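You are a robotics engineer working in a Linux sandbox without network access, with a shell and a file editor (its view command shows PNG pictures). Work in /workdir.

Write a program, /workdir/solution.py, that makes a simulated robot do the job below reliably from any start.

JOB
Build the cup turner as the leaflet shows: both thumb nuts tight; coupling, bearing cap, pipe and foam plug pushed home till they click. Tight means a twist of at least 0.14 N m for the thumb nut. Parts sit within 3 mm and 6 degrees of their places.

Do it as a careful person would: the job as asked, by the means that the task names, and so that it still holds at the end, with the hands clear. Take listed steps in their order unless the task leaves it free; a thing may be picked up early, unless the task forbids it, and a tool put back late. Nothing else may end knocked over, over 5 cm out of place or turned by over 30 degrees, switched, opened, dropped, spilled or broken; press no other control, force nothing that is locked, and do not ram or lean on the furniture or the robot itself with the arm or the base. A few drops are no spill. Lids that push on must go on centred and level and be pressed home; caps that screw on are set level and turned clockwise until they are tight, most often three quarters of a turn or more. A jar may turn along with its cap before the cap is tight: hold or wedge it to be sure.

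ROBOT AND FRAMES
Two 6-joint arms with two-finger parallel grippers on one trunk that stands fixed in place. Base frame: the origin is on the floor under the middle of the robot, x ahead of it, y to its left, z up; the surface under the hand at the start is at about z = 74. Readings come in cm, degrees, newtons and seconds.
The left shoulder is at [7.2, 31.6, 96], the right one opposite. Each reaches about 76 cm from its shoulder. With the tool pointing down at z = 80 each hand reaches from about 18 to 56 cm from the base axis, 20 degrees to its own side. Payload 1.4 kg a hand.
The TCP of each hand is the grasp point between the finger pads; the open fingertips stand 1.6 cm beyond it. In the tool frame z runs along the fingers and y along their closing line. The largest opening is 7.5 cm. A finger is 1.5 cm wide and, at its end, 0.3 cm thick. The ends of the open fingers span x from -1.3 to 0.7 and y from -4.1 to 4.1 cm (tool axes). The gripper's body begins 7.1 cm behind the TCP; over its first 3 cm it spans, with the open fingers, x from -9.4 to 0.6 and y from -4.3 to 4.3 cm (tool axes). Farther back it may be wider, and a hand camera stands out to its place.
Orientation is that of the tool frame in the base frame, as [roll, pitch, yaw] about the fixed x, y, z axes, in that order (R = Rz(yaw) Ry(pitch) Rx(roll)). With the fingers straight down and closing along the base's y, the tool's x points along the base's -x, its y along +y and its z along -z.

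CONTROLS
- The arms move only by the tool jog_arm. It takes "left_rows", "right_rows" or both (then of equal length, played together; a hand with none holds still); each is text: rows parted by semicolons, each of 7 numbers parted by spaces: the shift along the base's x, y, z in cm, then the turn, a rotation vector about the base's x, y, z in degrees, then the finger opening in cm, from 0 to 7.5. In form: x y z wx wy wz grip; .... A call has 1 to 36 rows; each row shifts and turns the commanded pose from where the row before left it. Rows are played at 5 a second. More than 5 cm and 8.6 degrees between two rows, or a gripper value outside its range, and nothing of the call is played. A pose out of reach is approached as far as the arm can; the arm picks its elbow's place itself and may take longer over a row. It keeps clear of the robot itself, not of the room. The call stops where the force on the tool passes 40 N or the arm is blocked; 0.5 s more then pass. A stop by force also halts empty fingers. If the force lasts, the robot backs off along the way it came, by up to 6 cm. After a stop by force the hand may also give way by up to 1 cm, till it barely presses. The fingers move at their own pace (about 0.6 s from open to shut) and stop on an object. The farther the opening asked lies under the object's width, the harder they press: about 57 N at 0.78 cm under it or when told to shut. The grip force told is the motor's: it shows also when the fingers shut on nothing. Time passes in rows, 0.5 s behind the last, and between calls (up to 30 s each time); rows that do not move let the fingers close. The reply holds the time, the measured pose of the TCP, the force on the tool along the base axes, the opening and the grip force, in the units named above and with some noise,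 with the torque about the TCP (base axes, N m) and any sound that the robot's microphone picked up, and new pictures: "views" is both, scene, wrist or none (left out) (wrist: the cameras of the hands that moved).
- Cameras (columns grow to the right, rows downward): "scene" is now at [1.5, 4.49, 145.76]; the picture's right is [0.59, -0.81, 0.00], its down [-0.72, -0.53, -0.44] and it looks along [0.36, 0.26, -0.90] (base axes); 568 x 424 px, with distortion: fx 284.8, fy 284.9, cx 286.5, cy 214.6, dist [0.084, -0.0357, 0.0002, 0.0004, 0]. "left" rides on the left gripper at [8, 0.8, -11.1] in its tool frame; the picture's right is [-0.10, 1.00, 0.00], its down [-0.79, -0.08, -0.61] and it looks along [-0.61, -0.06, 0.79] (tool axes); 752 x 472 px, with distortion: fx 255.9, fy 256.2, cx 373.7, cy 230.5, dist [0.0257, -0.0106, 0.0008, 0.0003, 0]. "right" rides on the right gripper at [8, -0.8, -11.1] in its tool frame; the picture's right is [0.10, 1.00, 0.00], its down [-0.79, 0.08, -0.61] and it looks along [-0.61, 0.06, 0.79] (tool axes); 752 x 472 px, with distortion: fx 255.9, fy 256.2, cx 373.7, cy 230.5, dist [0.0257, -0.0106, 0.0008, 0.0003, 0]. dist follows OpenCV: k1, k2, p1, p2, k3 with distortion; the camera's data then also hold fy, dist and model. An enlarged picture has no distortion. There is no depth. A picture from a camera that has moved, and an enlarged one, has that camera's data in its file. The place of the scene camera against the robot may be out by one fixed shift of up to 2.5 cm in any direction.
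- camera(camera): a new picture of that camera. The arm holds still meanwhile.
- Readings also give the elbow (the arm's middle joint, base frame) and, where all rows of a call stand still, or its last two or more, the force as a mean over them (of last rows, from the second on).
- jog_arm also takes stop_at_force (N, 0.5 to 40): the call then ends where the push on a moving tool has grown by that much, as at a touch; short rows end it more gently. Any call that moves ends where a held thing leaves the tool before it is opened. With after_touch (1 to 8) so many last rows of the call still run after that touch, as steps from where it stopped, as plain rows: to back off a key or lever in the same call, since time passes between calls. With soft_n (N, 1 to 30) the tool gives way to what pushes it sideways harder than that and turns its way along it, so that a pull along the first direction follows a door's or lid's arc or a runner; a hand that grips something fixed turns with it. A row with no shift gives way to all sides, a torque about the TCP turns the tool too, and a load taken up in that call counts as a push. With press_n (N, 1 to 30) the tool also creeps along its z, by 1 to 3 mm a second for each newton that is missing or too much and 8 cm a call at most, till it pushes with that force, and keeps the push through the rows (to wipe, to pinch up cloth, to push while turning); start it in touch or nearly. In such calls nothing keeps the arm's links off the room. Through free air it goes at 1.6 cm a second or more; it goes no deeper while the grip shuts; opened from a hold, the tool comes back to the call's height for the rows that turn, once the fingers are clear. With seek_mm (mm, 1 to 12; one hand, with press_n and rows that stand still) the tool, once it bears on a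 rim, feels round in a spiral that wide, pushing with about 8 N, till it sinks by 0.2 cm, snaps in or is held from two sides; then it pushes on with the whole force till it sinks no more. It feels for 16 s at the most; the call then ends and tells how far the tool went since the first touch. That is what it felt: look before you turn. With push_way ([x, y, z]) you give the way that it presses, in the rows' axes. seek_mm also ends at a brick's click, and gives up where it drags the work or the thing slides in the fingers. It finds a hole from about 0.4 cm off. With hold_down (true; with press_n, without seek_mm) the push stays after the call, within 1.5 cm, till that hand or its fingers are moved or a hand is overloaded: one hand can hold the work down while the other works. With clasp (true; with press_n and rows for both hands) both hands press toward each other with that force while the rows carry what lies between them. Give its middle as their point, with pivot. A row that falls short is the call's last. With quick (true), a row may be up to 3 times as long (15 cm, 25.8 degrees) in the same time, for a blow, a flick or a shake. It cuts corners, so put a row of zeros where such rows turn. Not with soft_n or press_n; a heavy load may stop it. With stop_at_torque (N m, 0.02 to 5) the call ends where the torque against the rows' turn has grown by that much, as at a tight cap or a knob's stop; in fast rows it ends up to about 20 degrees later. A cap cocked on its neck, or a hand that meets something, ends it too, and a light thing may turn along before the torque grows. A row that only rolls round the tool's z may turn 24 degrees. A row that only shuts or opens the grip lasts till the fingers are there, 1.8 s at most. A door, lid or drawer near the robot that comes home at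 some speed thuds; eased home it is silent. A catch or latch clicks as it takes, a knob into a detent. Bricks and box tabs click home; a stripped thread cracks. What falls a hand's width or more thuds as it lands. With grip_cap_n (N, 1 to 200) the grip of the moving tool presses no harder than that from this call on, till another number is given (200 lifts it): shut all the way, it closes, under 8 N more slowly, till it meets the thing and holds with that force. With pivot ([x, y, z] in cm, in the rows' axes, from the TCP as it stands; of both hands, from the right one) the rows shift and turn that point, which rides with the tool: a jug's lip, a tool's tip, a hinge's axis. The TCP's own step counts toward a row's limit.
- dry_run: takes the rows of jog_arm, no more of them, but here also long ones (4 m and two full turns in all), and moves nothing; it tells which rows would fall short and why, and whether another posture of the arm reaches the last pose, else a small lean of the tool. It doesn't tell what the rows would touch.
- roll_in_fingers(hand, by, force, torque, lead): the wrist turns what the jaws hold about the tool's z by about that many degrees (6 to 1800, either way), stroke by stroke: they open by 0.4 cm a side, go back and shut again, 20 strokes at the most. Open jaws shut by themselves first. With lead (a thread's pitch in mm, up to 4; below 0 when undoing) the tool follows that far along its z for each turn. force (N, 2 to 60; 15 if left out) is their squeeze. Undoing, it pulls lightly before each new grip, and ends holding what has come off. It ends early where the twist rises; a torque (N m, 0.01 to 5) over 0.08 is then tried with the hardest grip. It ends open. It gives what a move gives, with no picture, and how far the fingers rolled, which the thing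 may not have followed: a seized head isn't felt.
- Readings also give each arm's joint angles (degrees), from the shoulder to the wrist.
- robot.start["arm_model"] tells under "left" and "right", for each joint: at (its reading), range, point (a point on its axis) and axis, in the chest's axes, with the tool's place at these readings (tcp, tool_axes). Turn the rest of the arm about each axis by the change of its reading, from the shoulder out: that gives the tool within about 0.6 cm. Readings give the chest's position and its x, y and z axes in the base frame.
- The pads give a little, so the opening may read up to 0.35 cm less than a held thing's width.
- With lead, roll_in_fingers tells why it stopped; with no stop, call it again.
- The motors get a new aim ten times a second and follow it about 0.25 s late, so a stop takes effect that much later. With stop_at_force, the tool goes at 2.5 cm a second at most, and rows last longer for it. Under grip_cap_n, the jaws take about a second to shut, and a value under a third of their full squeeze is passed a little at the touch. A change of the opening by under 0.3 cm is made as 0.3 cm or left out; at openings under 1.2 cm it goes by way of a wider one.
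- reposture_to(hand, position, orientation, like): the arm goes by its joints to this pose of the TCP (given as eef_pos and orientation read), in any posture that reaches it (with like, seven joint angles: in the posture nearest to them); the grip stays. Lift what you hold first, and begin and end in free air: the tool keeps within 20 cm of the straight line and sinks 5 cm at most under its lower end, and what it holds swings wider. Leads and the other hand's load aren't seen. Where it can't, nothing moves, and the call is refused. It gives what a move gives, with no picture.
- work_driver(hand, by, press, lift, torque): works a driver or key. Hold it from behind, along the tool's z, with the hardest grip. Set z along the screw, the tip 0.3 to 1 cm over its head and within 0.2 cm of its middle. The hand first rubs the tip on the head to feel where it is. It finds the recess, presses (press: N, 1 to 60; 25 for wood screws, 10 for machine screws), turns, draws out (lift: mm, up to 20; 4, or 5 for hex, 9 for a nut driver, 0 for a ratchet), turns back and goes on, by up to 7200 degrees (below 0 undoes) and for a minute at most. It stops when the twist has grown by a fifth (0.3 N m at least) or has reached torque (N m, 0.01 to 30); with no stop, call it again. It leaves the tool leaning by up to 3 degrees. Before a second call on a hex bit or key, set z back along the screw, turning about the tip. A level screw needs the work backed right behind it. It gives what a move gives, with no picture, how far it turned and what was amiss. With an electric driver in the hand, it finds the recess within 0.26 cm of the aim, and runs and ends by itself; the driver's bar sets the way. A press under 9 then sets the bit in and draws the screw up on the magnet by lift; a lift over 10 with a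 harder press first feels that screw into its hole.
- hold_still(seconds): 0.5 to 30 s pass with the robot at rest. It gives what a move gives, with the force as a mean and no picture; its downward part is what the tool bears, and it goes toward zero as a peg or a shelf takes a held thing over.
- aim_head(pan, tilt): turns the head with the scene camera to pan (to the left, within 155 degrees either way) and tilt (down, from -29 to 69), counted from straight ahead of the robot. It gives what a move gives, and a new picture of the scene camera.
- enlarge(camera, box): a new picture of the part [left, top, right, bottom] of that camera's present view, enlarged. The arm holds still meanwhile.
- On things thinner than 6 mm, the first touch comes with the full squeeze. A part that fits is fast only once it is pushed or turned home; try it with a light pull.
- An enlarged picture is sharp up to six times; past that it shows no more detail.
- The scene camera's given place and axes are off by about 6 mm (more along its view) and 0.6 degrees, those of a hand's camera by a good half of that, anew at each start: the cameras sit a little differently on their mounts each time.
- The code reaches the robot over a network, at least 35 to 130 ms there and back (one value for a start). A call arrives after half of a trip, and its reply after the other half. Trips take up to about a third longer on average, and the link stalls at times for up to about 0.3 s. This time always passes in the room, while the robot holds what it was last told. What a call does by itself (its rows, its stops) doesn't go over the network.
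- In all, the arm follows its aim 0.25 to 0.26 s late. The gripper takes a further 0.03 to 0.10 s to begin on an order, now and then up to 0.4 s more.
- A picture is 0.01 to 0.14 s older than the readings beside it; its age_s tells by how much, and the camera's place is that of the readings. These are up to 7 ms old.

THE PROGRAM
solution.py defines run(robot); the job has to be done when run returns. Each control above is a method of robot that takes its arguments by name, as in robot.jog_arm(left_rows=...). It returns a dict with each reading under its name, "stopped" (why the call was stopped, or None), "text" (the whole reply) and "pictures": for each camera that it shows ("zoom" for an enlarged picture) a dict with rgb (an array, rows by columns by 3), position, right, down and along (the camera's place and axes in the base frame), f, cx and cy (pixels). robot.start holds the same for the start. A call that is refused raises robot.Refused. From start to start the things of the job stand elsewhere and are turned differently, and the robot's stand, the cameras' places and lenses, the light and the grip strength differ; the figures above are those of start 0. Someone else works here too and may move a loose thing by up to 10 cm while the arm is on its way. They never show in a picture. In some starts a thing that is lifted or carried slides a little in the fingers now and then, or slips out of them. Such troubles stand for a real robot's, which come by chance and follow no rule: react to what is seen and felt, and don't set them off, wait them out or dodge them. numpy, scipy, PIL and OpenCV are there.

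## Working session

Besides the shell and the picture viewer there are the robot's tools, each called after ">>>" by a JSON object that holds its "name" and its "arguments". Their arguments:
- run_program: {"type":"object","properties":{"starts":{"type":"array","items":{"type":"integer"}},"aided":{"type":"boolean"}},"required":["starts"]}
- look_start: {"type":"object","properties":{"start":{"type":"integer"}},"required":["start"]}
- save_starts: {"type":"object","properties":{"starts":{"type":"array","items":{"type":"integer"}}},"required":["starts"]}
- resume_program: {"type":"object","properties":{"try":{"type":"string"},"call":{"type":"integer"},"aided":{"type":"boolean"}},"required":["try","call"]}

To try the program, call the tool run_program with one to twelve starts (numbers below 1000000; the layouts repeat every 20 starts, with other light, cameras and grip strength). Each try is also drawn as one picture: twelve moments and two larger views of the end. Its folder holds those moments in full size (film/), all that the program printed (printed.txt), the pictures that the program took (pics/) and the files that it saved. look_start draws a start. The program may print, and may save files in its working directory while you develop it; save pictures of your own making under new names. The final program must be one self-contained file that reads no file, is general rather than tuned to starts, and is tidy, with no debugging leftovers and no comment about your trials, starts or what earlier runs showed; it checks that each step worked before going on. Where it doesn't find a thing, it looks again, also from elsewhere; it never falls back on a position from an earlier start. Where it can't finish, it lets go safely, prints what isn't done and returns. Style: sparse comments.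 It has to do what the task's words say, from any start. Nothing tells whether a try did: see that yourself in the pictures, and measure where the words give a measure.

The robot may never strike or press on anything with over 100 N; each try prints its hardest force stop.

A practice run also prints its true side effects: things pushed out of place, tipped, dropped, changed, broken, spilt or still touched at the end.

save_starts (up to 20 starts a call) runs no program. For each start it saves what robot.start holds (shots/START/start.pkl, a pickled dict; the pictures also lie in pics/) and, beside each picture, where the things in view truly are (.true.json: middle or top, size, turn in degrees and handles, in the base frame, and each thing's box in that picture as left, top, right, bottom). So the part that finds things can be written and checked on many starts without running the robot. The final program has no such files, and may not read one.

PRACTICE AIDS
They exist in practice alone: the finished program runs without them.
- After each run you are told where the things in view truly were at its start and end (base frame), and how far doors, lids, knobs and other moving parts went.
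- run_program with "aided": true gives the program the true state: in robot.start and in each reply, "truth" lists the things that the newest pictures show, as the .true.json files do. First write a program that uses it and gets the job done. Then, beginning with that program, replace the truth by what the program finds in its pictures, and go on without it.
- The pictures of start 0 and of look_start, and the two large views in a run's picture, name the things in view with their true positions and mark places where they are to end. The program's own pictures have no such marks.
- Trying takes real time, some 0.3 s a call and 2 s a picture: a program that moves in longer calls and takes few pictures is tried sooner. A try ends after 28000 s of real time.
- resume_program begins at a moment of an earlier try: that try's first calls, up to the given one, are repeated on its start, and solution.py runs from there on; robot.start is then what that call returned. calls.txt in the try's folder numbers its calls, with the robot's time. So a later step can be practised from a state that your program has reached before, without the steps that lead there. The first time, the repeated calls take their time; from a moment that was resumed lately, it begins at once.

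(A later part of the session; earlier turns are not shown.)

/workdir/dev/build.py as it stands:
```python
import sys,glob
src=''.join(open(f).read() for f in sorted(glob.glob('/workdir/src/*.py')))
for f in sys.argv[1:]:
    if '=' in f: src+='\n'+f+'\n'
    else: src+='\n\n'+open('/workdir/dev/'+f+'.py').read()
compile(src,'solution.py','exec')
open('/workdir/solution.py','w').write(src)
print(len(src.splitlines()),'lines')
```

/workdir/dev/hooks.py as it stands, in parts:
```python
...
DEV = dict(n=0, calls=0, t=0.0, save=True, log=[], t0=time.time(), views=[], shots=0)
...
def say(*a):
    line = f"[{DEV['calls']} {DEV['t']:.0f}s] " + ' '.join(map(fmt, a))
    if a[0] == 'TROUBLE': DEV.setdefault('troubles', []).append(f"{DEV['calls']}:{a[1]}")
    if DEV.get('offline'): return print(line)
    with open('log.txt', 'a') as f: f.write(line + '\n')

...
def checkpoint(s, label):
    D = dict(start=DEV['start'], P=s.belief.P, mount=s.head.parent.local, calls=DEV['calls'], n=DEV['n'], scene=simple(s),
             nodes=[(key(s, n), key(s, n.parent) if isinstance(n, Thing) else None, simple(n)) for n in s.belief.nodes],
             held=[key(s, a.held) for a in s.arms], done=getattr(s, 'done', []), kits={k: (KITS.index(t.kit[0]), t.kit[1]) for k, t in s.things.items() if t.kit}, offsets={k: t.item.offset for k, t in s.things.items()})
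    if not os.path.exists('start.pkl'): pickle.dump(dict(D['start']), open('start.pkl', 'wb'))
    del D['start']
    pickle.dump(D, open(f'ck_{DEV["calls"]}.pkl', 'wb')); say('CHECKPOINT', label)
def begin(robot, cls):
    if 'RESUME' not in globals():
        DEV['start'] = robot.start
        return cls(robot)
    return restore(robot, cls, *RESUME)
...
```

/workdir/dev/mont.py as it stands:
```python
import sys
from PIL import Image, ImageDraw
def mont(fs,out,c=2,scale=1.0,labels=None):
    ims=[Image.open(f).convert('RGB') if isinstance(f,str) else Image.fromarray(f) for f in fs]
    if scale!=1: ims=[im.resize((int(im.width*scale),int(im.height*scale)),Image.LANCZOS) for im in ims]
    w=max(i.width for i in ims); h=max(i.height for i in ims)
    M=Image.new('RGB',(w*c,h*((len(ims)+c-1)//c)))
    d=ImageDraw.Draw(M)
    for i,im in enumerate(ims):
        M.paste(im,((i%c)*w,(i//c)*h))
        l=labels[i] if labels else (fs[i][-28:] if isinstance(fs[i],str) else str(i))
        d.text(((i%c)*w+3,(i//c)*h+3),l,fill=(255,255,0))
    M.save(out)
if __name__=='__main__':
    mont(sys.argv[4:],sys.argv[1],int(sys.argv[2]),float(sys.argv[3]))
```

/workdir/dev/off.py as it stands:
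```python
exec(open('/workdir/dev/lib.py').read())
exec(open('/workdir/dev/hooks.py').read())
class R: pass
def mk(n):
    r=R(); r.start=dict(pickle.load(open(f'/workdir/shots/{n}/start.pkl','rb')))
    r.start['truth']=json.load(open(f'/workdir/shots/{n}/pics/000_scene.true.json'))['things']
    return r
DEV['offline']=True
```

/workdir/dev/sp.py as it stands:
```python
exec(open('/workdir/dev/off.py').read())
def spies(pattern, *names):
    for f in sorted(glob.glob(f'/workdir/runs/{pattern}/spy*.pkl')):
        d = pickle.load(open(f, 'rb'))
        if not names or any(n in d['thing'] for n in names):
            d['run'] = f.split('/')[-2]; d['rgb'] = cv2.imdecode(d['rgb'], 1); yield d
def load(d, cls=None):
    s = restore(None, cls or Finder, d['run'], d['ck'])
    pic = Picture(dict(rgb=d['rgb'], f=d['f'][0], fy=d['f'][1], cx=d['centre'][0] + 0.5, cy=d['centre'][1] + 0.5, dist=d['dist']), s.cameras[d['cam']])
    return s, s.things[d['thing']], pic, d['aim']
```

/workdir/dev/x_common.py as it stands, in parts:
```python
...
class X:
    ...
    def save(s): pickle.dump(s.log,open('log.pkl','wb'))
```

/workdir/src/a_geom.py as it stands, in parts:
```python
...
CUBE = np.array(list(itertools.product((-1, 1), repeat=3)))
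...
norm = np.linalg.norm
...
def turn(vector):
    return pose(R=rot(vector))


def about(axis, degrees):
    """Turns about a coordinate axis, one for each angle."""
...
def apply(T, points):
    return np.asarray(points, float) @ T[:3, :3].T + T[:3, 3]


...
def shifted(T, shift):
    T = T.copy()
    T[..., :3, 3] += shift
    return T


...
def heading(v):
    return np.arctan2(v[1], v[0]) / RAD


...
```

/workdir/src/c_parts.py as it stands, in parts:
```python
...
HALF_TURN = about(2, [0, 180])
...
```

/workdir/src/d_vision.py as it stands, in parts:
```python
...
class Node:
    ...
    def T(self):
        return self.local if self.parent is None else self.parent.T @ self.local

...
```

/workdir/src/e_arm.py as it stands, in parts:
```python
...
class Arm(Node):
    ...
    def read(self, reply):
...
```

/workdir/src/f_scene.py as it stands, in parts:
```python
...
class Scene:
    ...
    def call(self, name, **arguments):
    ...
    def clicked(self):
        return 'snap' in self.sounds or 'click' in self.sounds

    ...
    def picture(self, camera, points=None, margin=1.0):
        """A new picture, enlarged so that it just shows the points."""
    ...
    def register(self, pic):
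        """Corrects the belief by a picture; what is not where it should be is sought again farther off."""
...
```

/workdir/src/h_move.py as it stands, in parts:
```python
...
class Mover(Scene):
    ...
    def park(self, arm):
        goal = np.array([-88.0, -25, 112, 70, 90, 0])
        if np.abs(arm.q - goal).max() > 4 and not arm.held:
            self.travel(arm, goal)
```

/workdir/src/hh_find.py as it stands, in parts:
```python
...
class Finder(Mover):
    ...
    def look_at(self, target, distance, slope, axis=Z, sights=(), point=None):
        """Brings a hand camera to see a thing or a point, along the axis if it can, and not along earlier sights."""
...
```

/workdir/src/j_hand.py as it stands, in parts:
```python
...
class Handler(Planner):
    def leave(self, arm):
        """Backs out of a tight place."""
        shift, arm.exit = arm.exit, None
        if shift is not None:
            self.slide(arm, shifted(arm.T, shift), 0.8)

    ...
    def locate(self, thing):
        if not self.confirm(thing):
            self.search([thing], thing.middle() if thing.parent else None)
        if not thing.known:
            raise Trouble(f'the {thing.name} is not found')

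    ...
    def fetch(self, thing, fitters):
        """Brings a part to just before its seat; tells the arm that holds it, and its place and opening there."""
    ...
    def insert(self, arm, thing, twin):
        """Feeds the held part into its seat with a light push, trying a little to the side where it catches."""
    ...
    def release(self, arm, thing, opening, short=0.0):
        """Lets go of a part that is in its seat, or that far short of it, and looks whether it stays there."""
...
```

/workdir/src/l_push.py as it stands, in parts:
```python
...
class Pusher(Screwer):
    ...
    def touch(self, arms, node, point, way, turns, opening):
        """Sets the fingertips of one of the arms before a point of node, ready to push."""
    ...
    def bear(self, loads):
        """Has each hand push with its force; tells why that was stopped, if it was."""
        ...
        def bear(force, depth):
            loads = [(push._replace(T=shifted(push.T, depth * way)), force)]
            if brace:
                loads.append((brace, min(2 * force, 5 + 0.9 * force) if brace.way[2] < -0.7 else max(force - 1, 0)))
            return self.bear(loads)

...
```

>>> {"name": "resume_program", "arguments": {"try": "046_start29", "call": 535, "aided": true}}

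```text
start 29: the program ran to its end; ended at 1597 s after 118 calls; force stops 0; side effects: none; picture: runs/048_start29/film.png
truly, at the start (base frame, cm): turner base middle [39.4, 25.4, 75.0], turned -79.0 degrees; motor upright middle [36.2, 64.4, 81.0], turned -88.0 degrees; pipe upright middle [36.4, 57.4, 80.0], turned -88.0 degrees; drip tray middle [25.9, -4.9, 76.7], turned -92.0 degrees; geared motor middle [36.8, 49.3, 79.0], turned 97.0 degrees; clamp bar middle [19.3, 64.8, 76.4], turned -170.0 degrees; bearing bush middle [35.7, -13.6, 77.6], turned 176.0 degrees; thumb nut middle [25.3, 65.3, 76.4], turned 6.0 degrees; thumb nut middle [34.3, 43.5, 75.1], turned 2.0 degrees; shaft coupling middle [35.9, -6.6, 77.1], turned 89.0 degrees; bearing cap middle [46.4, 57.7, 74.6], turned -143.0 degrees; banded pipe middle [43.9, -5.3, 76.8], turned 176.0 degrees; green foam plug middle [36.1, 1.6, 78.6], turned -92.0 degrees; motor parts board middle [30.5, 56.2, 75.4], turned -88.0 degrees; pipe parts board middle [34.4, -5.1, 75.0], turned -92.0 degrees; purple t-shirt middle [35.1, -44.0, 76.8], its own corners (two of the hem, then the upper outer ends) [[33.3, -50.3, 74.2], [42.0, -47.4, 74.2], [44.7, -44.4, 74.1], [26.9, -48.4, 74.1]], the middle of its top edge [37.2, -34.0, 74.2], 20% lying open
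truly, at the end (base frame, cm): turner base middle [39.4, 25.4, 75.0], turned -79.0 degrees; motor upright middle [37.2, 36.7, 81.3], turned -79.0 degrees; pipe upright middle [39.3, 25.9, 80.3], turned -79.0 degrees; drip tray middle [41.1, 17.0, 76.6], turned -79.0 degrees; geared motor middle [37.3, 35.9, 83.6], turned 22.0 degrees; clamp bar middle [37.1, 36.8, 86.6], turned 101.0 degrees; bearing bush middle [39.3, 25.9, 83.6], turned -169.0 degrees; thumb nut middle [33.5, 36.0, 87.8], turned -61.0 degrees; thumb nut middle [40.8, 37.4, 87.8], turned 158.0 degrees; shaft coupling middle [37.8, 33.4, 83.6], turned 72.0 degrees; bearing cap middle [39.3, 25.9, 85.9], turned -80.0 degrees; banded pipe middle [43.9, -5.3, 76.8], turned -168.0 degrees; green foam plug middle [36.1, 1.6, 78.7], turned 1.0 degrees; cup turner leaflet middle [63.3, 31.4, 87.3], turned -79.0 degrees; motor parts board middle [30.5, 56.2, 75.4], turned -88.0 degrees; pipe parts board middle [34.4, -5.1, 75.0], turned -92.0 degrees
fed 0.08926855181625092  [{'name': 'bearing cap', 'centre': [39.3, 26.0, 85.9], 'yaw': -79.0, 'tilt': 1, 'foot_top_z': [85.2, 86.7]}]
released [{'name': 'pipe upright', 'centre': [39.3, 26.0, 80.3], 'yaw': -79.0, 'tilt': 0, 'foot_top_z': [74.6, 86.1]}, {'name': 'bearing bush', 'centre': [39.3, 25.9, 83.6], 'yaw': -169.0, 'tilt': 90, 'foot_top_z': [81.3, 85.9]}, {'name': 'bearing cap', 'centre': [39.3, 26.0, 85.9], 'yaw': -79.0, 'tilt': 0, 'foot_top_z': [85.2, 86.6]}]
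pressed  [{'name': 'bearing cap', 'centre': [39.3, 25.9, 85.9], 'yaw': -80.0, 'tilt': 0, 'foot_top_z': [85.2, 86.6]}]
done 242s real, cpu 46
```

```bash
cd /workdir; grep -v " pic" runs/048_start29/log.txt | tail -32 | cut -c1-170; python dev/mont.py /tmp/m.png 2 0.95 runs/048_start29/top-3.png runs/048_start29/top3.png runs/048_start29/side.png runs/047_start29/side.png
```

```text
[596 1484s] hold [-0.06 -0.01  0.04  0.28  0.19 -0.17] 0.00
[604 1504s] try 0 [0. 0. 0.] 1.29
[605 1508s] fed 1.02 [-2.9  0.6  7.1] [0.06 0.41 1.02]
[606 1510s] try 1 [-0.04  0.04 -0.  ] 1.10
[607 1513s] fed 1.03 [-2.8 -0.1  8.8] [-0.02  0.53  1.03]
[608 1515s] try 2 [ 0.01 -0.08  0.  ] 1.24
[609 1518s] fed 1.03 [-2.1  0.4  8.3] [0.1  0.43 1.03]
[610 1520s] try 3 [0.06 0.08 0.  ] 1.19
[611 1524s] fed 1.02 [-1.6  0.4  7.1] [0.22 0.53 1.02]
[612 1526s] try 4 [-0.11 -0.02 -0.  ] 1.17
[613 1529s] fed 0.09 [-1.9  1.1  2.3] [-0.1  -0.05  0.09]
[617 1533s]       refit 0.25 0.76 53 0.00
[617 1533s] bearing cap sits [ 0.02  0.02 -0.01 -0.12 -0.2  -0.73]
[626 1554s] touch left 3.40 [ 0.31 -0.25 -0.92] [-0.93  0.1  -0.34]
[630 1564s] press 0 -0.11 [-0.11 -0.11  0.  ] [-0.8  1.3  2.2] None
[631 1566s] press 2 -0.07 [-0.12 -0.14  0.  ] [-0.4  1.   5.1] None
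[632 1568s] press 4 -0.06 [-0.15 -0.12  0.  ] [-0.4  0.5  4.3] None
[633 1569s] press 6 -0.03 [-0.17 -0.07  0.  ] [0.2 1.3 7.5] None
[634 1571s] press 8 0.03 [-0.19 -0.02  0.  ] [-1.   0.1 10.3] None
[635 1572s] press 10 0.05 [-0.21  0.08  0.  ] [-1.3  1.4 11.1] None
[636 1574s] press 12 0.09 [-0.24  0.04  0.  ] [-1.6  0.4 13.2] None
[637 1576s] press 14 0.13 [-0.26  0.15  0.  ] [-1.3  0.6 15.3] None
[638 1577s] press 16 0.17 [-0.25  0.07  0.  ] [ 0.1  0.7 19.4] None
[639 1579s] press 18 0.20 [-0.28  0.1   0.  ] [-1.4  0.9 19.4] None
[640 1580s] press 20 0.21 [-0.3   0.11  0.  ] [-0.4  0.6 20.8] None
[641 1582s] press 22 0.38 [-0.53  0.11  0.01] [ 0.5  1.1 22.2] None
[642 1584s] press 24 0.67 [-0.65  0.12  0.01] [-1.   0.6 24.4] None
[643 1585s] press 26 0.74 [-0.62  0.07  0.01] [-0.4  1.4 27.3] None
[644 1587s] press 28 0.77 [-0.67  0.11  0.01] [-0.4  0.7 30.7] None
[645 1588s] press 30 0.79 [-0.67  0.1   0.01] [-0.4  1.2 33.3] None
[646 1590s] press 32 0.83 [-0.72  0.13  0.01] [-1.2  1.3 35.2] None
[650 1596s] pressed 34 0.83 None False
```

View /tmp/m.png

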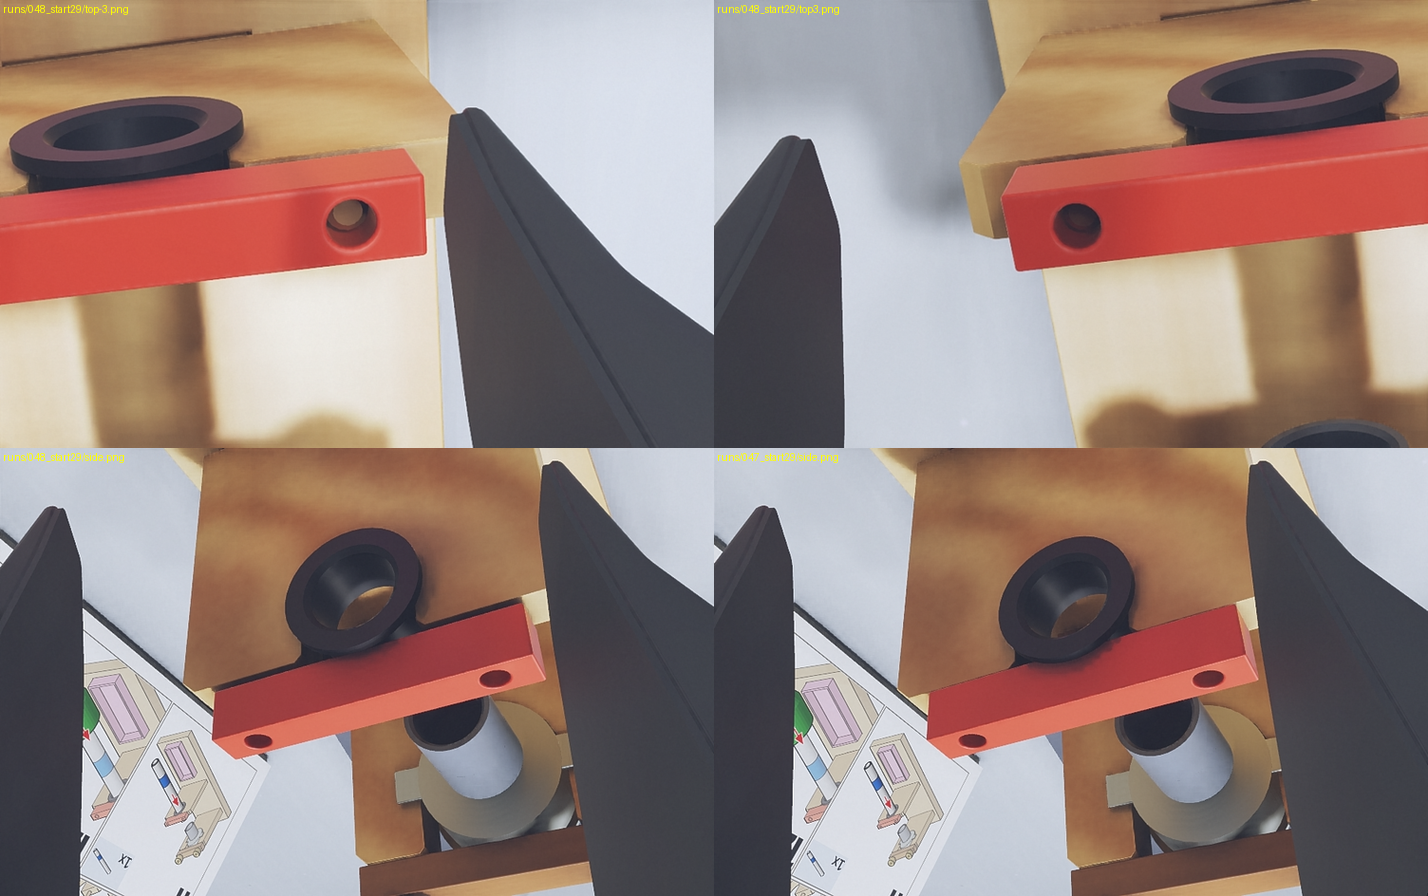

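```bash
cd /workdir; sed -n '343,475p' runs/042_start31/log.txt | grep -v " pic\|refit" | cut -c1-100 | awk '{printf "%s | ", $0; if (NR%2==0) print ""}' | sed 's/  */ /g; s/ None//g' | cut -c1-220 | head -64
```

```text
[477 1105s] try 0 [0. 0. 0.] 1.26 | [478 1107s] fed 0.13 [-0.1 -1.8 0.3] [0.35 0.11 0.13] | 
[479 1109s] press 5 0.64 [ 0.24 -0.12 -0. ] [1.6 1.2 3.6] | [480 1110s] press 7 0.64 [ 0.19 -0.11 -0. ] [1.4 3. 5.8] | 
[481 1112s] press 9 0.70 [ 0.04 -0.05 -0. ] [0.9 1.6 8.1] | [482 1113s] press 11 0.75 [ 0.09 -0.11 -0. ] [0.3 0.2 8.4] | 
[483 1115s] press 13 0.82 [-0.09 -0.18 0. ] [-2.5 -4.2 9.5] | [484 1116s] press 15 0.82 [-0.02 -0.13 0. ] [ 0.5 0.5 12.4] | 
[485 1118s] press 17 0.85 [-0.05 -0.13 0. ] [ 0.4 3.2 16.3] | [486 1120s] press 19 0.91 [ 0.05 -0.33 0. ] [-0.7 0.2 16.8] | 
[487 1121s] press 21 0.93 [-0.03 -0.26 0. ] [-0.1 0.5 19.2] | [488 1123s] press 23 1.12 [-0.1 -0.43 0. ] [ 0.2 1.3 21.9] | 
[489 1124s] jog_arm right hand out of reach, approached as far as the arm can: row 1 (row 1: the | [489 1124s] press 25 1.19 [-0.15 -0.41 0. ] [ 0.7 -0.1 23.2] | 
[490 1124s] jog_arm right hand out of reach, approached as far as the arm can: row 1 (row 1: the | [490 1124s] press 27 1.19 [-0.15 -0.4 0. ] [-0.1 -0.3 22.2] | 
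[491 1125s] jog_arm right hand out of reach, approached as far as the arm can: row 1 (row 1: the | [491 1125s] press 29 1.19 [-0.15 -0.4 0. ] [ 0.4 0.6 23.6] | 
[495 1129s] again False (PU bush) | [495 1129s] hold [-0.01 0. -0. -0.07 -0.29 0.01] 0.00 | 
[498 1138s] press 5 -0.24 [ 0.14 -0.04 -0. ] [-0.9 -0.3 0.2] | [499 1139s] press 7 -0.23 [ 0.07 -0.07 0. ] [0.1 1.4 1.6] | 
[500 1141s] press 9 -0.17 [ 0.08 -0.28 0.01] [-0.2 3.5 3.4] | [501 1142s] press 9 0.67 [-0.06 -0.46 0.03] [-0.4 0.9 5.2] | 
[502 1144s] press 11 0.70 [-0.11 -0.18 0.01] [0.1 0.2 6.2] | [503 1146s] press 13 0.73 [-0.21 -0.08 0.01] [1.6 3.7 8.2] | 
[504 1147s] press 15 0.79 [-0.21 -0.19 0.02] [-0.6 -0.9 9.1] | [505 1149s] press 17 0.83 [-0.09 -0.32 0.02] [-1.4 -2.5 11.1] | 
[506 1150s] press 19 0.86 [-0.08 -0.33 0.02] [-2.6 -2.7 11.3] | [507 1152s] press 21 0.91 [-0.15 -0.52 0.03] [-2.4 -2.9 13.2] | 
[508 1154s] press 23 0.96 [-0.12 -0.59 0.04] [-2.2 -3.4 15.8] | [509 1155s] press 25 1.09 [-0.13 -0.7 0.04] [ 0.8 3.9 20.2] | 
[510 1156s] jog_arm right hand out of reach, approached as far as the arm can: row 1 (row 1: the | [510 1156s] press 27 1.09 [-0.16 -0.62 0.04] [-3.1 -2.9 21.6] | 
[511 1157s] jog_arm right hand out of reach, approached as far as the arm can: row 1 (row 1: the | [511 1157s] press 29 1.10 [-0.15 -0.61 0.04] [-2.8 -2.1 21.9] | 
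[512 1158s] jog_arm right hand out of reach, approached as far as the arm can: row 1 (row 1: the | [512 1158s] press 31 1.10 [-0.15 -0.62 0.04] [-2.5 -1.6 22.2] | 
[516 1161s] hold [-0.02 -0. -0.02 -0.02 -0.58 0.03] 0.00 | [518 1161s] again False (PU bush) | 
[519 1168s] press 5 -1.19 [ 0.36 0.68 -0.06] [ 1.2 3.1 -0.6] | [520 1170s] press 7 -1.40 [-0.04 -0.3 0.02] [1.2 1.9 0. ] | 
[521 1172s] press 9 -1.23 [-0.23 -0.48 0.04] [0.5 1.9 0.5] | [522 1173s] press 9 -0.26 [-0.32 -0.42 0.04] [1.1 1.9 1.7] | 
[523 1175s] press 11 -0.17 [-0.21 -0.25 0.02] [1.7 4.4 4.8] | [524 1176s] press 13 -0.11 [-0.21 -0.37 0.03] [-2.2 -4. 5.2] | 
[525 1178s] press 15 -0.09 [-0.2 -0.33 0.03] [-1.7 -3.5 5.5] | [526 1180s] press 17 -0.04 [-0.22 -0.36 0.03] [-3. -1.9 8. ] | 
[527 1181s] press 19 -0.01 [-0.26 -0.38 0.04] [-0.3 2.8 13. ] | [528 1183s] press 21 0.05 [-0.28 -0.35 0.03] [-1.7 0.6 13.1] | 
[529 1184s] press 23 0.10 [-0.29 -0.44 0.04] [-3.4 -3.5 13.7] | [530 1186s] press 25 0.14 [-0.25 -0.45 0.04] [-3.9 -3.7 14.8] | 
[531 1187s] press 27 0.16 [-0.25 -0.48 0.04] [-4.8 -2.6 17.8] | [532 1189s] press 29 0.25 [-0.27 -0.52 0.05] [-3. 2.2 22.4] | 
[533 1191s] press 31 0.24 [-0.24 -0.51 0.05] [-5. -2.1 22.5] | [534 1192s] press 33 0.43 [-0.26 -0.74 0.06] [-3.6 2. 25.9] | 
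[537 1196s] TROUBLE the bearing cap does not click | [539 1199s] ways bearing cap target (0 1) ((4.10 right False)) | 
[543 1210s] again False (PU bush) | [543 1210s] hold [-0.07 0. 0. 0.06 -1.46 -0. ] 0.00 | 
[553 1240s] try 0 [0. 0. 0.] 1.53 | [554 1243s] fed 0.15 [0.3 2.1 1.8] [ 0.09 -0.06 0.15] | 
[555 1245s] press 5 0.61 [-0.09 -0.05 0. ] [-2. -3.6 3.2] | [556 1246s] press 7 0.62 [-0.09 -0.07 0. ] [0.5 0.3 5. ] | 
[557 1248s] press 9 0.66 [-0.05 -0.08 0. ] [-0.9 2.6 8.7] | [558 1250s] press 11 0.73 [-0.04 -0.17 0. ] [-1. -1.5 8.8] | 
[559 1251s] press 13 0.72 [-0.02 -0.2 0. ] [-0.2 4.3 12.6] | [560 1253s] press 15 0.76 [-0.09 -0.2 0. ] [ 0.4 0.1 12. ] | 
[561 1254s] press 17 0.85 [-0.05 -0.21 0. ] [-0.6 0.9 16. ] | [562 1256s] press 19 0.89 [-0.05 -0.26 0. ] [-1.3 2. 17.6] | 
[563 1257s] press 21 0.93 [-0.1 -0.31 0. ] [-1. 2.3 19.5] | [564 1259s] press 23 0.94 [-0.14 -0.32 0. ] [-1.5 -1.7 20.4] | 
[565 1260s] press 25 1.06 [-0.17 -0.44 0. ] [-1.2 -1.2 23. ] | [566 1261s] jog_arm right hand out of reach, approached as far as the arm can: row 1 (row 1: the | 
[566 1261s] press 27 1.15 [-0.21 -0.45 0.01] [-1.5 -0.6 24.1] | [567 1262s] jog_arm right hand out of reach, approached as far as the arm can: row 1 (row 1: the | 
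[567 1262s] press 29 1.15 [-0.22 -0.45 0.01] [-1.1 -1.5 23.3] | [571 1266s] again False (bush) | 
[571 1266s] hold [-0. 0. 0.02 -0.01 -0.16 0.04] 0.00 | [574 1275s] press 5 0.59 [-0.16 -0.24 0.02] [-0.5 -3.2 -0.6] | 
[575 1277s] press 7 0.62 [-0.05 -0.23 0.01] [-2.3 -4.5 0.5] | [576 1278s] press 9 0.62 [-0.1 -0.14 0.01] [0.5 0.4 4. ] | 
[577 1280s] press 11 0.72 [-0.03 -0.32 0.02] [-3.6 -5.5 4.4] | [578 1282s] press 13 0.75 [-0.11 -0.29 0.02] [-2. -0.5 9.2] | 
[579 1283s] press 15 0.81 [-0.08 -0.41 0.02] [-1.5 -2. 10.7] | [580 1285s] press 17 0.83 [-0.07 -0.51 0.03] [-1. 1.2 12.1] | 
[581 1286s] press 19 0.86 [-0.06 -0.5 0.03] [-0.2 3.6 16.9] | [582 1288s] press 21 0.92 [-0.08 -0.55 0.03] [-1.6 -2.5 17.3] | 
[583 1289s] press 23 0.93 [-0.15 -0.53 0.03] [ 0.8 -0.3 19.2] | [584 1291s] press 25 0.98 [-0.1 -0.54 0.03] [-1.9 -1.8 20.8] | 
[585 1292s] jog_arm right hand out of reach, approached as far as the arm can: row 1 (row 1: the | [585 1292s] press 27 1.15 [-0.27 -0.59 0.04] [-1. -1.4 23.6] | 
[586 1292s] jog_arm right hand out of reach, approached as far as the arm can: row 1 (row 1: the | [586 1292s] press 29 1.15 [-0.29 -0.58 0.04] [ 0.3 -0.7 24.3] | 
[587 1293s] jog_arm right hand out of reach, approached as far as the arm can: row 1 (row 1: the | [587 1293s] press 31 1.16 [-0.29 -0.58 0.04] [-1.1 -1. 23.4] | 
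[591 1297s] hold [-0.01 0. 0. -0.02 -0.22 -0.02] 0.00 | [593 1297s] again False (bush) | 
[594 1306s] press 5 -1.34 [-0.01 0.13 -0.01] [-0.7 -1.7 0. ] | [595 1307s] press 7 -2.11 [-0.26 -0.13 0.01] [-0.4 -3.1 -0.4] | 
[596 1309s] press 7 -1.47 [-0.38 -0.45 0.04] [0.5 1.3 0.3] | [597 1310s] press 9 -1.31 [-0.3 -0.17 0.02] [0.7 2.2 0.3] | 
[598 1312s] press 9 -0.49 [-0.52 -0.56 0.05] [0.1 1.7 0.9] | [599 1314s] press 11 -0.22 [ 0.04 -0.06 0. ] [-1.1 0.3 1.6] | 
[600 1315s] press 13 -0.12 [ 0.03 -0.2 0.01] [-0.2 -0.8 4.5] | [601 1317s] press 15 -0.08 [ 0. -0.22 0.02] [-1.3 -1.4 7.6] | 
[602 1318s] press 17 -0.07 [-0.13 -0.25 0.02] [-0.7 -1.2 8.5] | [603 1320s] press 19 -0.03 [-0.09 -0.25 0.02] [-0.2 2.1 11.3] | 
[604 1321s] press 21 0.03 [-0.12 -0.35 0.03] [-1. 0.3 11.5] | [605 1323s] press 23 0.03 [-0.11 -0.34 0.03] [ 0.1 3. 15.7] | 
[606 1324s] press 25 0.08 [-0.12 -0.37 0.03] [ 0.8 3.6 18.7] | [607 1326s] press 27 0.13 [-0.1 -0.55 0.04] [-1.1 0.1 18.9] | 
[608 1328s] press 29 0.16 [-0.15 -0.43 0.03] [-1.4 -1. 19.7] | [609 1329s] press 31 0.32 [-0.18 -0.52 0.04] [-0.6 0.9 22.8] | 
[610 1331s] press 33 0.39 [-0.2 -0.87 0.06] [-1. -1.2 25.1] | [613 1335s] TROUBLE the bearing cap does not click | 
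```

```bash
cd /workdir; export OMP_NUM_THREADS=1 OPENBLAS_NUM_THREADS=1; cat > dev/h2.py <<'E'
exec(open('/workdir/dev/sp.py').read())
yaws={16:55,2:-12,8:-81,11:58,9:-143}
for pat in ('04[0-6]*',):
  for d in spies(pat,'bearing cap'):
    if abs(norm(d['aim'])-1)>1e-3: continue
    s,cap,pic,sight=load(d)
    print(d['run'],d['ck'],'belief z heading',round(heading(cap.T[:3,2])),'truth yaw',yaws[int(d['run'].split('start')[1])%20], 'sight',round(heading(sight)))
E
python dev/h2.py; sed -n '486,500p' runs/042_start31/log.txt | cut -c1-150; python - <<'E'
import pickle
L=pickle.load(open('/workdir/runs/042_start31/log.pkl','rb'))
for i in list(range(484,489))+list(range(560,565))+list(range(636,646)):
    r=L[i-1][2]; print(i,r.get('right_eef_pos'),r.get('right_orientation'),r.get('right_ft_force'),r.get('right_moment'),r.get('right_gripper_width'),r.get('heard'))
E
```

```text
041_start16 426 belief z heading 178 truth yaw 55 sight 0
041_start16 427 belief z heading 178 truth yaw 55 sight 0
042_start22 486 belief z heading -6 truth yaw -12 sight -20
042_start22 487 belief z heading -6 truth yaw -12 sight -20
042_start28 459 belief z heading 148 truth yaw -81 sight -40
042_start28 460 belief z heading 148 truth yaw -81 sight -40
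042_start31 438 belief z heading -42 truth yaw 58 sight 120
042_start31 439 belief z heading -42 truth yaw 58 sight 120
046_start29 544 belief z heading 23 truth yaw -143 sight 20
046_start29 545 belief z heading 23 truth yaw -143 sight 20
046_start29 550 belief z heading 23 truth yaw -143 sight 40
046_start29 551 belief z heading 23 truth yaw -143 sight 40
[630 1379s] try 1 [-0.04  0.04 -0.  ] 1.19
[631 1381s] fed 0.95 [-0.5 -0.3  3.2] [-0.02  0.25  0.95]
[632 1383s] try 2 [ 0.01 -0.08  0.  ] 1.21
[633 1385s] fed 0.20 [-2.  -5.3 -0.4] [ 0.49 -0.24  0.2 ]
[634 1387s] press 5 0.60 [-0.02 -0.22  0.  ] [-0.1  1.2  2.3] None
[635 1388s] press 7 0.66 [ 0.01 -0.18  0.  ] [-1.2 -0.4  4.9] None
[636 1390s] press 9 0.68 [-0.04 -0.15  0.  ] [-0.6 -1.2  6.2] None
[637 1391s] press 11 0.72 [-0.04 -0.2   0.  ] [0.  0.7 8.7] None
[638 1393s] press 13 0.75 [-0.05 -0.2   0.  ] [-0.8  1.  11.4] None
[639 1394s] press 15 0.82 [-0.08 -0.28  0.  ] [-2.2 -3.1 11.3] None
[640 1396s] press 17 0.87 [-0.18 -0.26  0.  ] [-1.3 -2.7 13.1] None
[641 1398s] press 19 0.87 [-0.07 -0.22  0.  ] [-0.1  1.5 16.9] None
[642 1399s]     jog_arm heard: snap
[642 1399s] press 21 0.99 [-0.17 -0.24  0.  ] [-0.4 -0.3 18.2] None
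[649 1407s]   pic115 right x1.0 0.9s base:0.64/227(0.10) leaflet:0.82/72(0.13) B1:0.81/156(0.12) B2:0.86/122(0.09) PU:0.64/71(0.11) MU:0.54/77(0.11) m
484 [30.95, 11.45, 86.79] [-176.0, 30.1, -177.2] [0.5, 0.5, 12.4] [0.03, -0.21, 0.0] 1.06 None
485 [30.92, 11.45, 86.77] [-175.8, 30.1, -176.9] [0.4, 3.2, 16.3] [0.08, -0.13, 0.05] 1.06 None
486 [31.0, 11.25, 86.7] [-175.8, 30.0, -177.0] [-0.7, 0.2, 16.8] [0.13, -0.15, -0.03] 1.06 None
487 [30.92, 11.33, 86.7] [-175.0, 29.7, -176.4] [-0.1, 0.5, 19.2] [0.11, -0.26, 0.0] 1.06 None
488 [30.84, 11.17, 86.52] [-174.4, 29.6, -176.1] [0.2, 1.3, 21.9] [0.17, -0.18, 0.0] 1.06 None
560 [31.12, 11.38, 86.88] [-175.9, 27.1, -177.3] [0.4, 0.1, 12.0] [0.08, -0.24, 0.03] 1.06 None
561 [31.15, 11.37, 86.79] [-175.6, 27.2, -177.1] [-0.6, 0.9, 16.0] [0.07, -0.34, -0.01] 1.06 None
562 [31.14, 11.32, 86.74] [-175.4, 27.4, -176.9] [-1.3, 2.0, 17.6] [0.05, -0.38, -0.02] 1.06 None
563 [31.09, 11.28, 86.7] [-175.1, 27.4, -176.8] [-1.0, 2.3, 19.5] [0.09, -0.24, 0.01] 1.06 None
564 [31.04, 11.28, 86.7] [-174.4, 27.2, -176.5] [-1.5, -1.7, 20.4] [0.09, -0.39, -0.04] 1.06 None
636 [31.17, 11.41, 86.98] [-176.6, 26.8, -177.9] [-0.6, -1.2, 6.2] [0.02, -0.13, 0.0] 1.06 None
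637 [31.17, 11.36, 86.94] [-176.5, 26.8, -177.9] [0.0, 0.7, 8.7] [0.05, -0.17, 0.0] 1.06 None
638 [31.16, 11.37, 86.92] [-176.0, 26.6, -177.5] [-0.8, 1.0, 11.4] [0.04, -0.25, 0.02] 1.06 None
639 [31.12, 11.3, 86.85] [-175.5, 26.7, -177.3] [-2.2, -3.1, 11.3] [0.07, -0.27, 0.02] 1.06 None
640 [31.02, 11.32, 86.8] [-175.4, 26.7, -177.2] [-1.3, -2.7, 13.1] [0.06, -0.3, 0.0] 1.06 None
641 [31.12, 11.36, 86.79] [-174.8, 26.9, -176.8] [-0.1, 1.5, 16.9] [0.06, -0.39, 0.02] 1.06 None
642 [31.03, 11.34, 86.69] [-174.9, 26.4, -176.8] [-0.4, -0.3, 18.2] [0.13, 0.04, -0.01] 1.06 snap
643 [31.08, 11.4, 86.75] [-175.9, 26.5, -177.4] [-1.4, -1.5, 11.7] [0.1, 0.0, 0.05] 1.06 None
644 [31.16, 11.53, 86.89] [-176.4, 26.8, -177.7] [0.6, 1.9, 8.5] [0.02, 0.11, -0.02] 1.06 None
645 [31.21, 11.64, 87.05] [-176.9, 26.9, -178.1] [1.4, 3.9, 0.6] [-0.07, 0.06, 0.02] 1.06 None
```

```bash
cd /workdir; python - <<'E'
import pickle
L=pickle.load(open('/workdir/runs/048_start29/log.pkl','rb'))
for i in range(628,651):
    r=L[i-536][2]; print(i,r.get('left_eef_pos'),r.get('left_orientation'),r.get('left_ft_force'),r.get('left_moment'),r.get('left_gripper_width'),r.get('left_grasp_force'),r.get('heard'))
E
ls runs/048_start29/film
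```

```text
628 None None None None None None None
629 [39.24, 26.38, 88.73] [-165.3, 19.8, 174.6] [-1.0, -0.3, 0.1] [-0.02, -0.01, 0.02] 0.0 40.7 None
630 [39.14, 26.25, 88.22] [-164.9, 19.7, 174.8] [-0.8, 1.3, 2.2] [0.03, 0.04, 0.01] 0.0 41.4 None
631 [39.13, 26.22, 88.18] [-164.9, 19.5, 174.7] [-0.4, 1.0, 5.1] [0.01, 0.0, -0.01] 0.0 40.6 None
632 [39.1, 26.24, 88.17] [-165.0, 19.6, 174.5] [-0.4, 0.5, 4.3] [0.02, 0.0, -0.02] 0.0 40.2 None
633 [39.09, 26.29, 88.14] [-165.1, 19.3, 174.6] [0.2, 1.3, 7.5] [0.0, 0.01, -0.03] 0.0 41.0 None
634 [39.07, 26.34, 88.08] [-165.2, 19.4, 174.6] [-1.0, 0.1, 10.3] [0.02, 0.02, -0.02] 0.0 40.3 None
635 [39.06, 26.43, 88.06] [-165.3, 19.1, 174.7] [-1.3, 1.4, 11.1] [-0.01, -0.02, -0.04] 0.0 41.1 None
636 [39.02, 26.39, 88.02] [-165.4, 19.2, 174.6] [-1.6, 0.4, 13.2] [-0.01, -0.05, 0.02] 0.0 41.1 None
637 [39.0, 26.5, 87.98] [-165.4, 19.4, 174.9] [-1.3, 0.6, 15.3] [-0.01, 0.0, 0.04] 0.0 40.9 None
638 [39.01, 26.42, 87.94] [-165.2, 19.4, 174.8] [0.1, 0.7, 19.4] [0.0, -0.03, 0.0] 0.0 41.0 None
639 [38.98, 26.45, 87.91] [-165.2, 19.4, 174.8] [-1.4, 0.9, 19.4] [-0.02, -0.04, 0.02] 0.0 41.0 None
640 [38.97, 26.46, 87.9] [-165.1, 18.9, 175.0] [-0.4, 0.6, 20.8] [0.0, -0.01, -0.03] 0.0 40.9 None
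641 [38.75, 26.46, 87.73] [-165.1, 18.6, 174.9] [0.5, 1.1, 22.2] [-0.03, 0.0, -0.01] 0.0 40.8 None
642 [38.64, 26.48, 87.45] [-165.0, 18.2, 175.1] [-1.0, 0.6, 24.4] [0.06, -0.06, 0.02] 0.0 40.9 None
643 [38.66, 26.43, 87.38] [-164.9, 18.4, 175.1] [-0.4, 1.4, 27.3] [0.03, -0.06, -0.02] 0.0 40.8 None
644 [38.62, 26.47, 87.35] [-165.0, 18.2, 175.1] [-0.4, 0.7, 30.7] [0.02, -0.02, -0.02] 0.0 40.9 None
645 [38.62, 26.46, 87.33] [-165.0, 18.1, 175.1] [-0.4, 1.2, 33.3] [0.01, -0.04, -0.02] 0.0 40.6 None
646 [38.57, 26.49, 87.29] [-165.0, 18.1, 175.2] [-1.2, 1.3, 35.2] [0.0, -0.05, -0.02] 0.0 40.5 None
647 [38.52, 26.48, 87.27] [-165.0, 17.8, 175.3] [-0.6, 1.2, 37.4] [-0.01, -0.08, 0.01] 0.0 40.8 None
648 [38.83, 26.42, 87.79] [-165.1, 18.9, 175.3] [0.2, 1.2, 22.4] [0.03, 0.03, -0.02] 0.0 40.9 None
649 [39.06, 26.43, 88.09] [-165.2, 19.0, 174.9] [-0.5, -0.3, 8.0] [-0.04, 0.01, 0.04] 0.0 40.8 None
650 [39.12, 26.34, 88.31] [-165.1, 19.3, 174.8] [0.0, -0.3, 0.2] [0.01, 0.02, 0.02] 0.0 40.5 None
00_1327s.png
01_1327s.png
02_1398s.png
03_1398s.png
04_1398s.png
05_1472s.png
06_1472s.png
07_1551s.png
08_1551s.png
09_1551s.png
10_1597s.png
11_1597s.png
```

```bash
cd /workdir; cat > dev/t9.py <<'E'
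def tr(s, cam, names=('bearing cap',)):
    r = s.robot.camera(camera=cam)
    t = r.get('truth') or s.call('hold_still', seconds=0.5).get('truth')
    return [(x['centre'], x['yaw'], x['tilt'], x['foot_top_z']) for x in t if x['name'] in names]
def main(robot):
    s = begin(robot, Builder); th = s.things['bearing cap']; s.sounds = ''; s.whim = 0
    s.locate(s.base)
    s.locate(th); th.local = th.local @ turn(180 * Y); s.read_holes = lambda cap: None
    arm, twin, opening = s.fetch(th, s.arms)
    s.insert(arm, th, twin)
    s.release(arm, th, opening, 0.15)
    checkpoint(s, 'released')
    L = s.left; s.park(L); L.held = th
    cam, sight = s.look_at(th, 24, 75, s.base.T[:3, 0]); L.held = None
    s.register(s.picture(cam))
    def shot(name): Image.fromarray(s.picture(cam, apply(th.T, (0, 0, 0)) + 3.2 * CUBE, 0).rgb).save(f'{name}.png')
    shot('p0')
    def trial(tag, turns, opening, point=(0, 0, 0.7), forces=(0, 4, 8, 12, 16, 19, 22, 25, 28)):
        push = s.touch([L], th, point, -Z, turns, opening)
        gone = 0
        for f in forces:
            st = s.bear([(push._replace(T=shifted(push.T, (gone + 0.12) * push.way)), f)])
            gone = (apply(L.T, push.point) - apply(push.T, push.point)) @ push.way
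            say(tag, f, gone, L.force, DEV['last']['left_moment'], st, s.sounds, tr(s, cam))
            if f in (8, 19, 28) or s.clicked(): shot(f'{tag}{f}')
            if st or s.clicked(): break
        for share in (0.6, 0.25, 0): s.bear([(push, share * f)])
        s.leave(L)
        print(tag, f, s.sounds)
        return s.clicked()
    shut = np.array([a @ b @ c for a in about(2, np.arange(0, 360, 20)) for b in about(1, np.arange(156, 181, 4)) for c in about(2, np.arange(0, 360, 30))])
    wide = np.array([a @ b @ c for a in about(2, (0, 180)) for b in about(1, np.arange(156, 181, 4)) for c in HALF_TURN])
    trial('shut', shut, 0) or trial('wide', wide, 4)
E
python dev/build.py hooks t9 "RESUME=('046_start29',535)" MAXT=2 MAXS=2400
```

```text
2915 lines
```

>>> {"name": "resume_program", "arguments": {"try": "046_start29", "call": 535, "aided": true}}

```text
start 29: the program ran to its end; ended at 1622 s after 130 calls; force stops 0; side effects: none; picture: runs/049_start29/film.png
truly, at the start (base frame, cm): turner base middle [39.4, 25.4, 75.0], turned -79.0 degrees; motor upright middle [36.2, 64.4, 81.0], turned -88.0 degrees; pipe upright middle [36.4, 57.4, 80.0], turned -88.0 degrees; drip tray middle [25.9, -4.9, 76.7], turned -92.0 degrees; geared motor middle [36.8, 49.3, 79.0], turned 97.0 degrees; clamp bar middle [19.3, 64.8, 76.4], turned -170.0 degrees; bearing bush middle [35.7, -13.6, 77.6], turned 176.0 degrees; thumb nut middle [25.3, 65.3, 76.4], turned 6.0 degrees; thumb nut middle [34.3, 43.5, 75.1], turned 2.0 degrees; shaft coupling middle [35.9, -6.6, 77.1], turned 89.0 degrees; bearing cap middle [46.4, 57.7, 74.6], turned -143.0 degrees; banded pipe middle [43.9, -5.3, 76.8], turned 176.0 degrees; green foam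 plug middle [36.1, 1.6, 78.6], turned -92.0 degrees; motor parts board middle [30.5, 56.2, 75.4], turned -88.0 degrees; pipe parts board middle [34.4, -5.1, 75.0], turned -92.0 degrees; purple t-shirt middle [35.1, -44.0, 76.8], its own corners (two of the hem, then the upper outer ends) [[33.3, -50.3, 74.2], [42.0, -47.4, 74.2], [44.7, -44.4, 74.1], [26.9, -48.4, 74.1]], the middle of its top edge [37.2, -34.0, 74.2], 20% lying open
truly, at the end (base frame, cm): turner base middle [39.4, 25.5, 75.0], turned -79.0 degrees; motor upright middle [37.1, 36.7, 81.3], turned -79.0 degrees; pipe upright middle [39.3, 25.9, 80.3], turned -79.0 degrees; drip tray middle [41.1, 17.1, 76.6], turned -79.0 degrees; geared motor middle [37.3, 35.9, 83.6], turned 23.0 degrees; clamp bar middle [37.1, 36.8, 86.6], turned 101.0 degrees; bearing bush middle [39.3, 25.9, 83.6], turned -169.0 degrees; thumb nut middle [33.5, 36.0, 87.8], turned -61.0 degrees; thumb nut middle [40.8, 37.4, 87.8], turned 158.0 degrees; shaft coupling middle [37.8, 33.4, 83.6], turned 76.0 degrees; bearing cap middle [39.3, 25.9, 85.8], turned -79.0 degrees; banded pipe middle [43.9, -5.3, 76.8], turned -168.0 degrees; green foam plug middle [36.1, 1.6, 78.7], turned 1.0 degrees; pipe parts board middle [34.4, -5.1, 75.0], turned -92.0 degrees; cup turner leaflet middle [63.3, 31.4, 87.3], turned -79.0 degrees; motor parts board middle [30.5, 56.2, 75.4], turned -88.0 degrees
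shut 19 snap
done 287s real, cpu 56
```

```bash
cd /workdir; grep -v " pic" runs/049_start29/log.txt | tail -14 | cut -c1-200; python dev/mont.py /tmp/m.png 2 0.95 runs/049_start29/p0.png runs/049_start29/shut8.png runs/049_start29/shut19.png
```

```text
[634 1576s] fed 1.00 [0.2 0.  8.2] [0.03 0.21 1.  ]
[635 1578s] try 2 [ 0.01 -0.08  0.  ] 1.34
[636 1582s] fed 0.13 [-1.1  0.2  2.7] [0.02 0.   0.13]
[640 1586s]       refit 0.25 0.84 79 0.00
[640 1586s] bearing cap sits [ 0.   -0.04 -0.02 -0.29  0.28 -0.32]
[640 1586s] CHECKPOINT released
[644 1595s] touch left 3.41 [ 0.3  -0.25 -0.92] [-0.94  0.09 -0.33]
[648 1607s] shut 0 -0.12 [1.7 0.8 2.1] (0.00 0.03 0.01) None  (((39.30 25.80 85.90) -79.00 1 (85.20 86.60)))
[649 1608s] shut 4 -0.06 [-0.2 -0.3  2.8] (0.04 -0.05 -0.01) None  (((39.30 25.90 85.90) -79.00 0 (85.20 86.60)))
[650 1610s] shut 8 0.02 [-0.5  0.3  7.2] (-0.01 -0.04 -0.01) None  (((39.30 25.90 85.90) -79.00 0 (85.20 86.60)))
[652 1612s] shut 12 0.07 [ 0.2  0.8 11.5] (0.03 -0.02 0.03) None  (((39.30 25.80 85.90) -79.00 0 (85.20 86.60)))
[653 1614s] shut 16 0.12 [ 1.2 -0.1 16.2] (0.00 0.01 0.02) None  (((39.30 25.80 85.90) -79.00 0 (85.20 86.60)))
[654 1616s]     jog_arm heard: snap
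[654 1616s] shut 19 0.25 [ 1.2  0.5 19.7] (0.03 0.02 -0.01) None snap (((39.30 25.90 85.80) -79.00 0 (85.10 86.50)))
```

View /tmp/m.png

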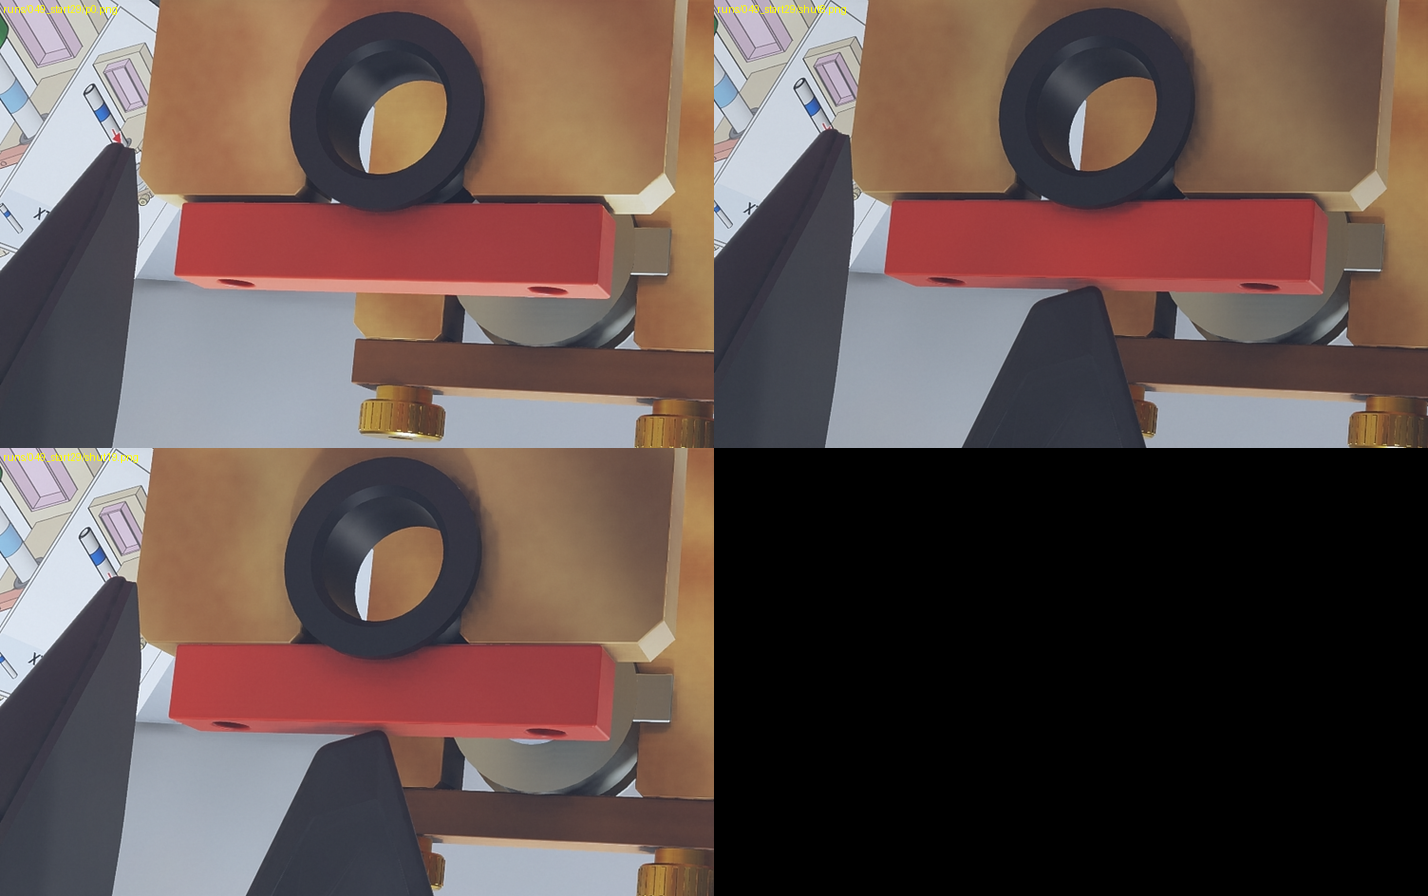

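```bash
cd /workdir; sed -n '612,620p' runs/048_start29/calls.txt; cat > dev/t9.py <<'E'
def tr(s, cam, names=('bearing cap',)):
    r = s.robot.camera(camera=cam)
    t = r.get('truth') or s.call('hold_still', seconds=0.5).get('truth')
    return [(x['centre'], x['yaw'], x['tilt'], x['foot_top_z']) for x in t if x['name'] in names]
def main(robot):
    s = begin(robot, Builder); th = s.things['bearing cap']; s.sounds = ''; s.whim = 0
    L = s.left; s.register(s.picture('left')); s.park(L); L.held = th
    cam, sight = s.look_at(th, 24, 75, s.base.T[:3, 0]); L.held = None
    s.register(s.picture(cam))
    def shot(name): Image.fromarray(s.picture(cam, apply(th.T, (0, 0, 0)) + 3.2 * CUBE, 0).rgb).save(f'{name}.png')
    shot('p0')
    def trial(tag, turns, opening, point=(0, 0, 0.7), forces=(0, 4, 8, 12, 16, 19, 22, 25, 28)):
        push = s.touch([L], th, point, -Z, turns, opening)
        gone = 0
        for f in forces:
            st = s.bear([(push._replace(T=shifted(push.T, (gone + 0.12) * push.way)), f)])
            gone = (apply(L.T, push.point) - apply(push.T, push.point)) @ push.way
            say(tag, f, gone, L.force, DEV['last']['left_moment'], st, s.sounds, tr(s, cam))
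            if f in (8, 19, 28) or s.clicked(): shot(f'{tag}{f}')
            if st or s.clicked(): break
        for share in (0.6, 0.25, 0): s.bear([(push, share * f)])
        s.leave(L)
        print(tag, f, s.sounds)
        return s.clicked()
    shut = np.array([a @ b @ c for a in about(2, np.arange(0, 360, 20)) for b in about(1, np.arange(156, 181, 4)) for c in about(2, np.arange(0, 360, 30))])
    wide = np.array([a @ b @ c for a in about(2, (0, 180)) for b in about(1, np.arange(156, 181, 4)) for c in HALF_TURN])
    trial('shut', shut, 0) or trial('wide', wide, 4)
E
python dev/build.py hooks t9 "RESUME=('049_start29',640)" MAXT=2 MAXS=2400
```

```text
612 1525.7 s jog_arm
613 1529.1 s jog_arm
614 1529.2 s camera
615 1530.6 s jog_arm
616 1531.4 s jog_arm
617 1533.2 s jog_arm
618 1533.3 s camera
619 1534.8 s camera
620 1542.7 s jog_arm
2909 lines
```

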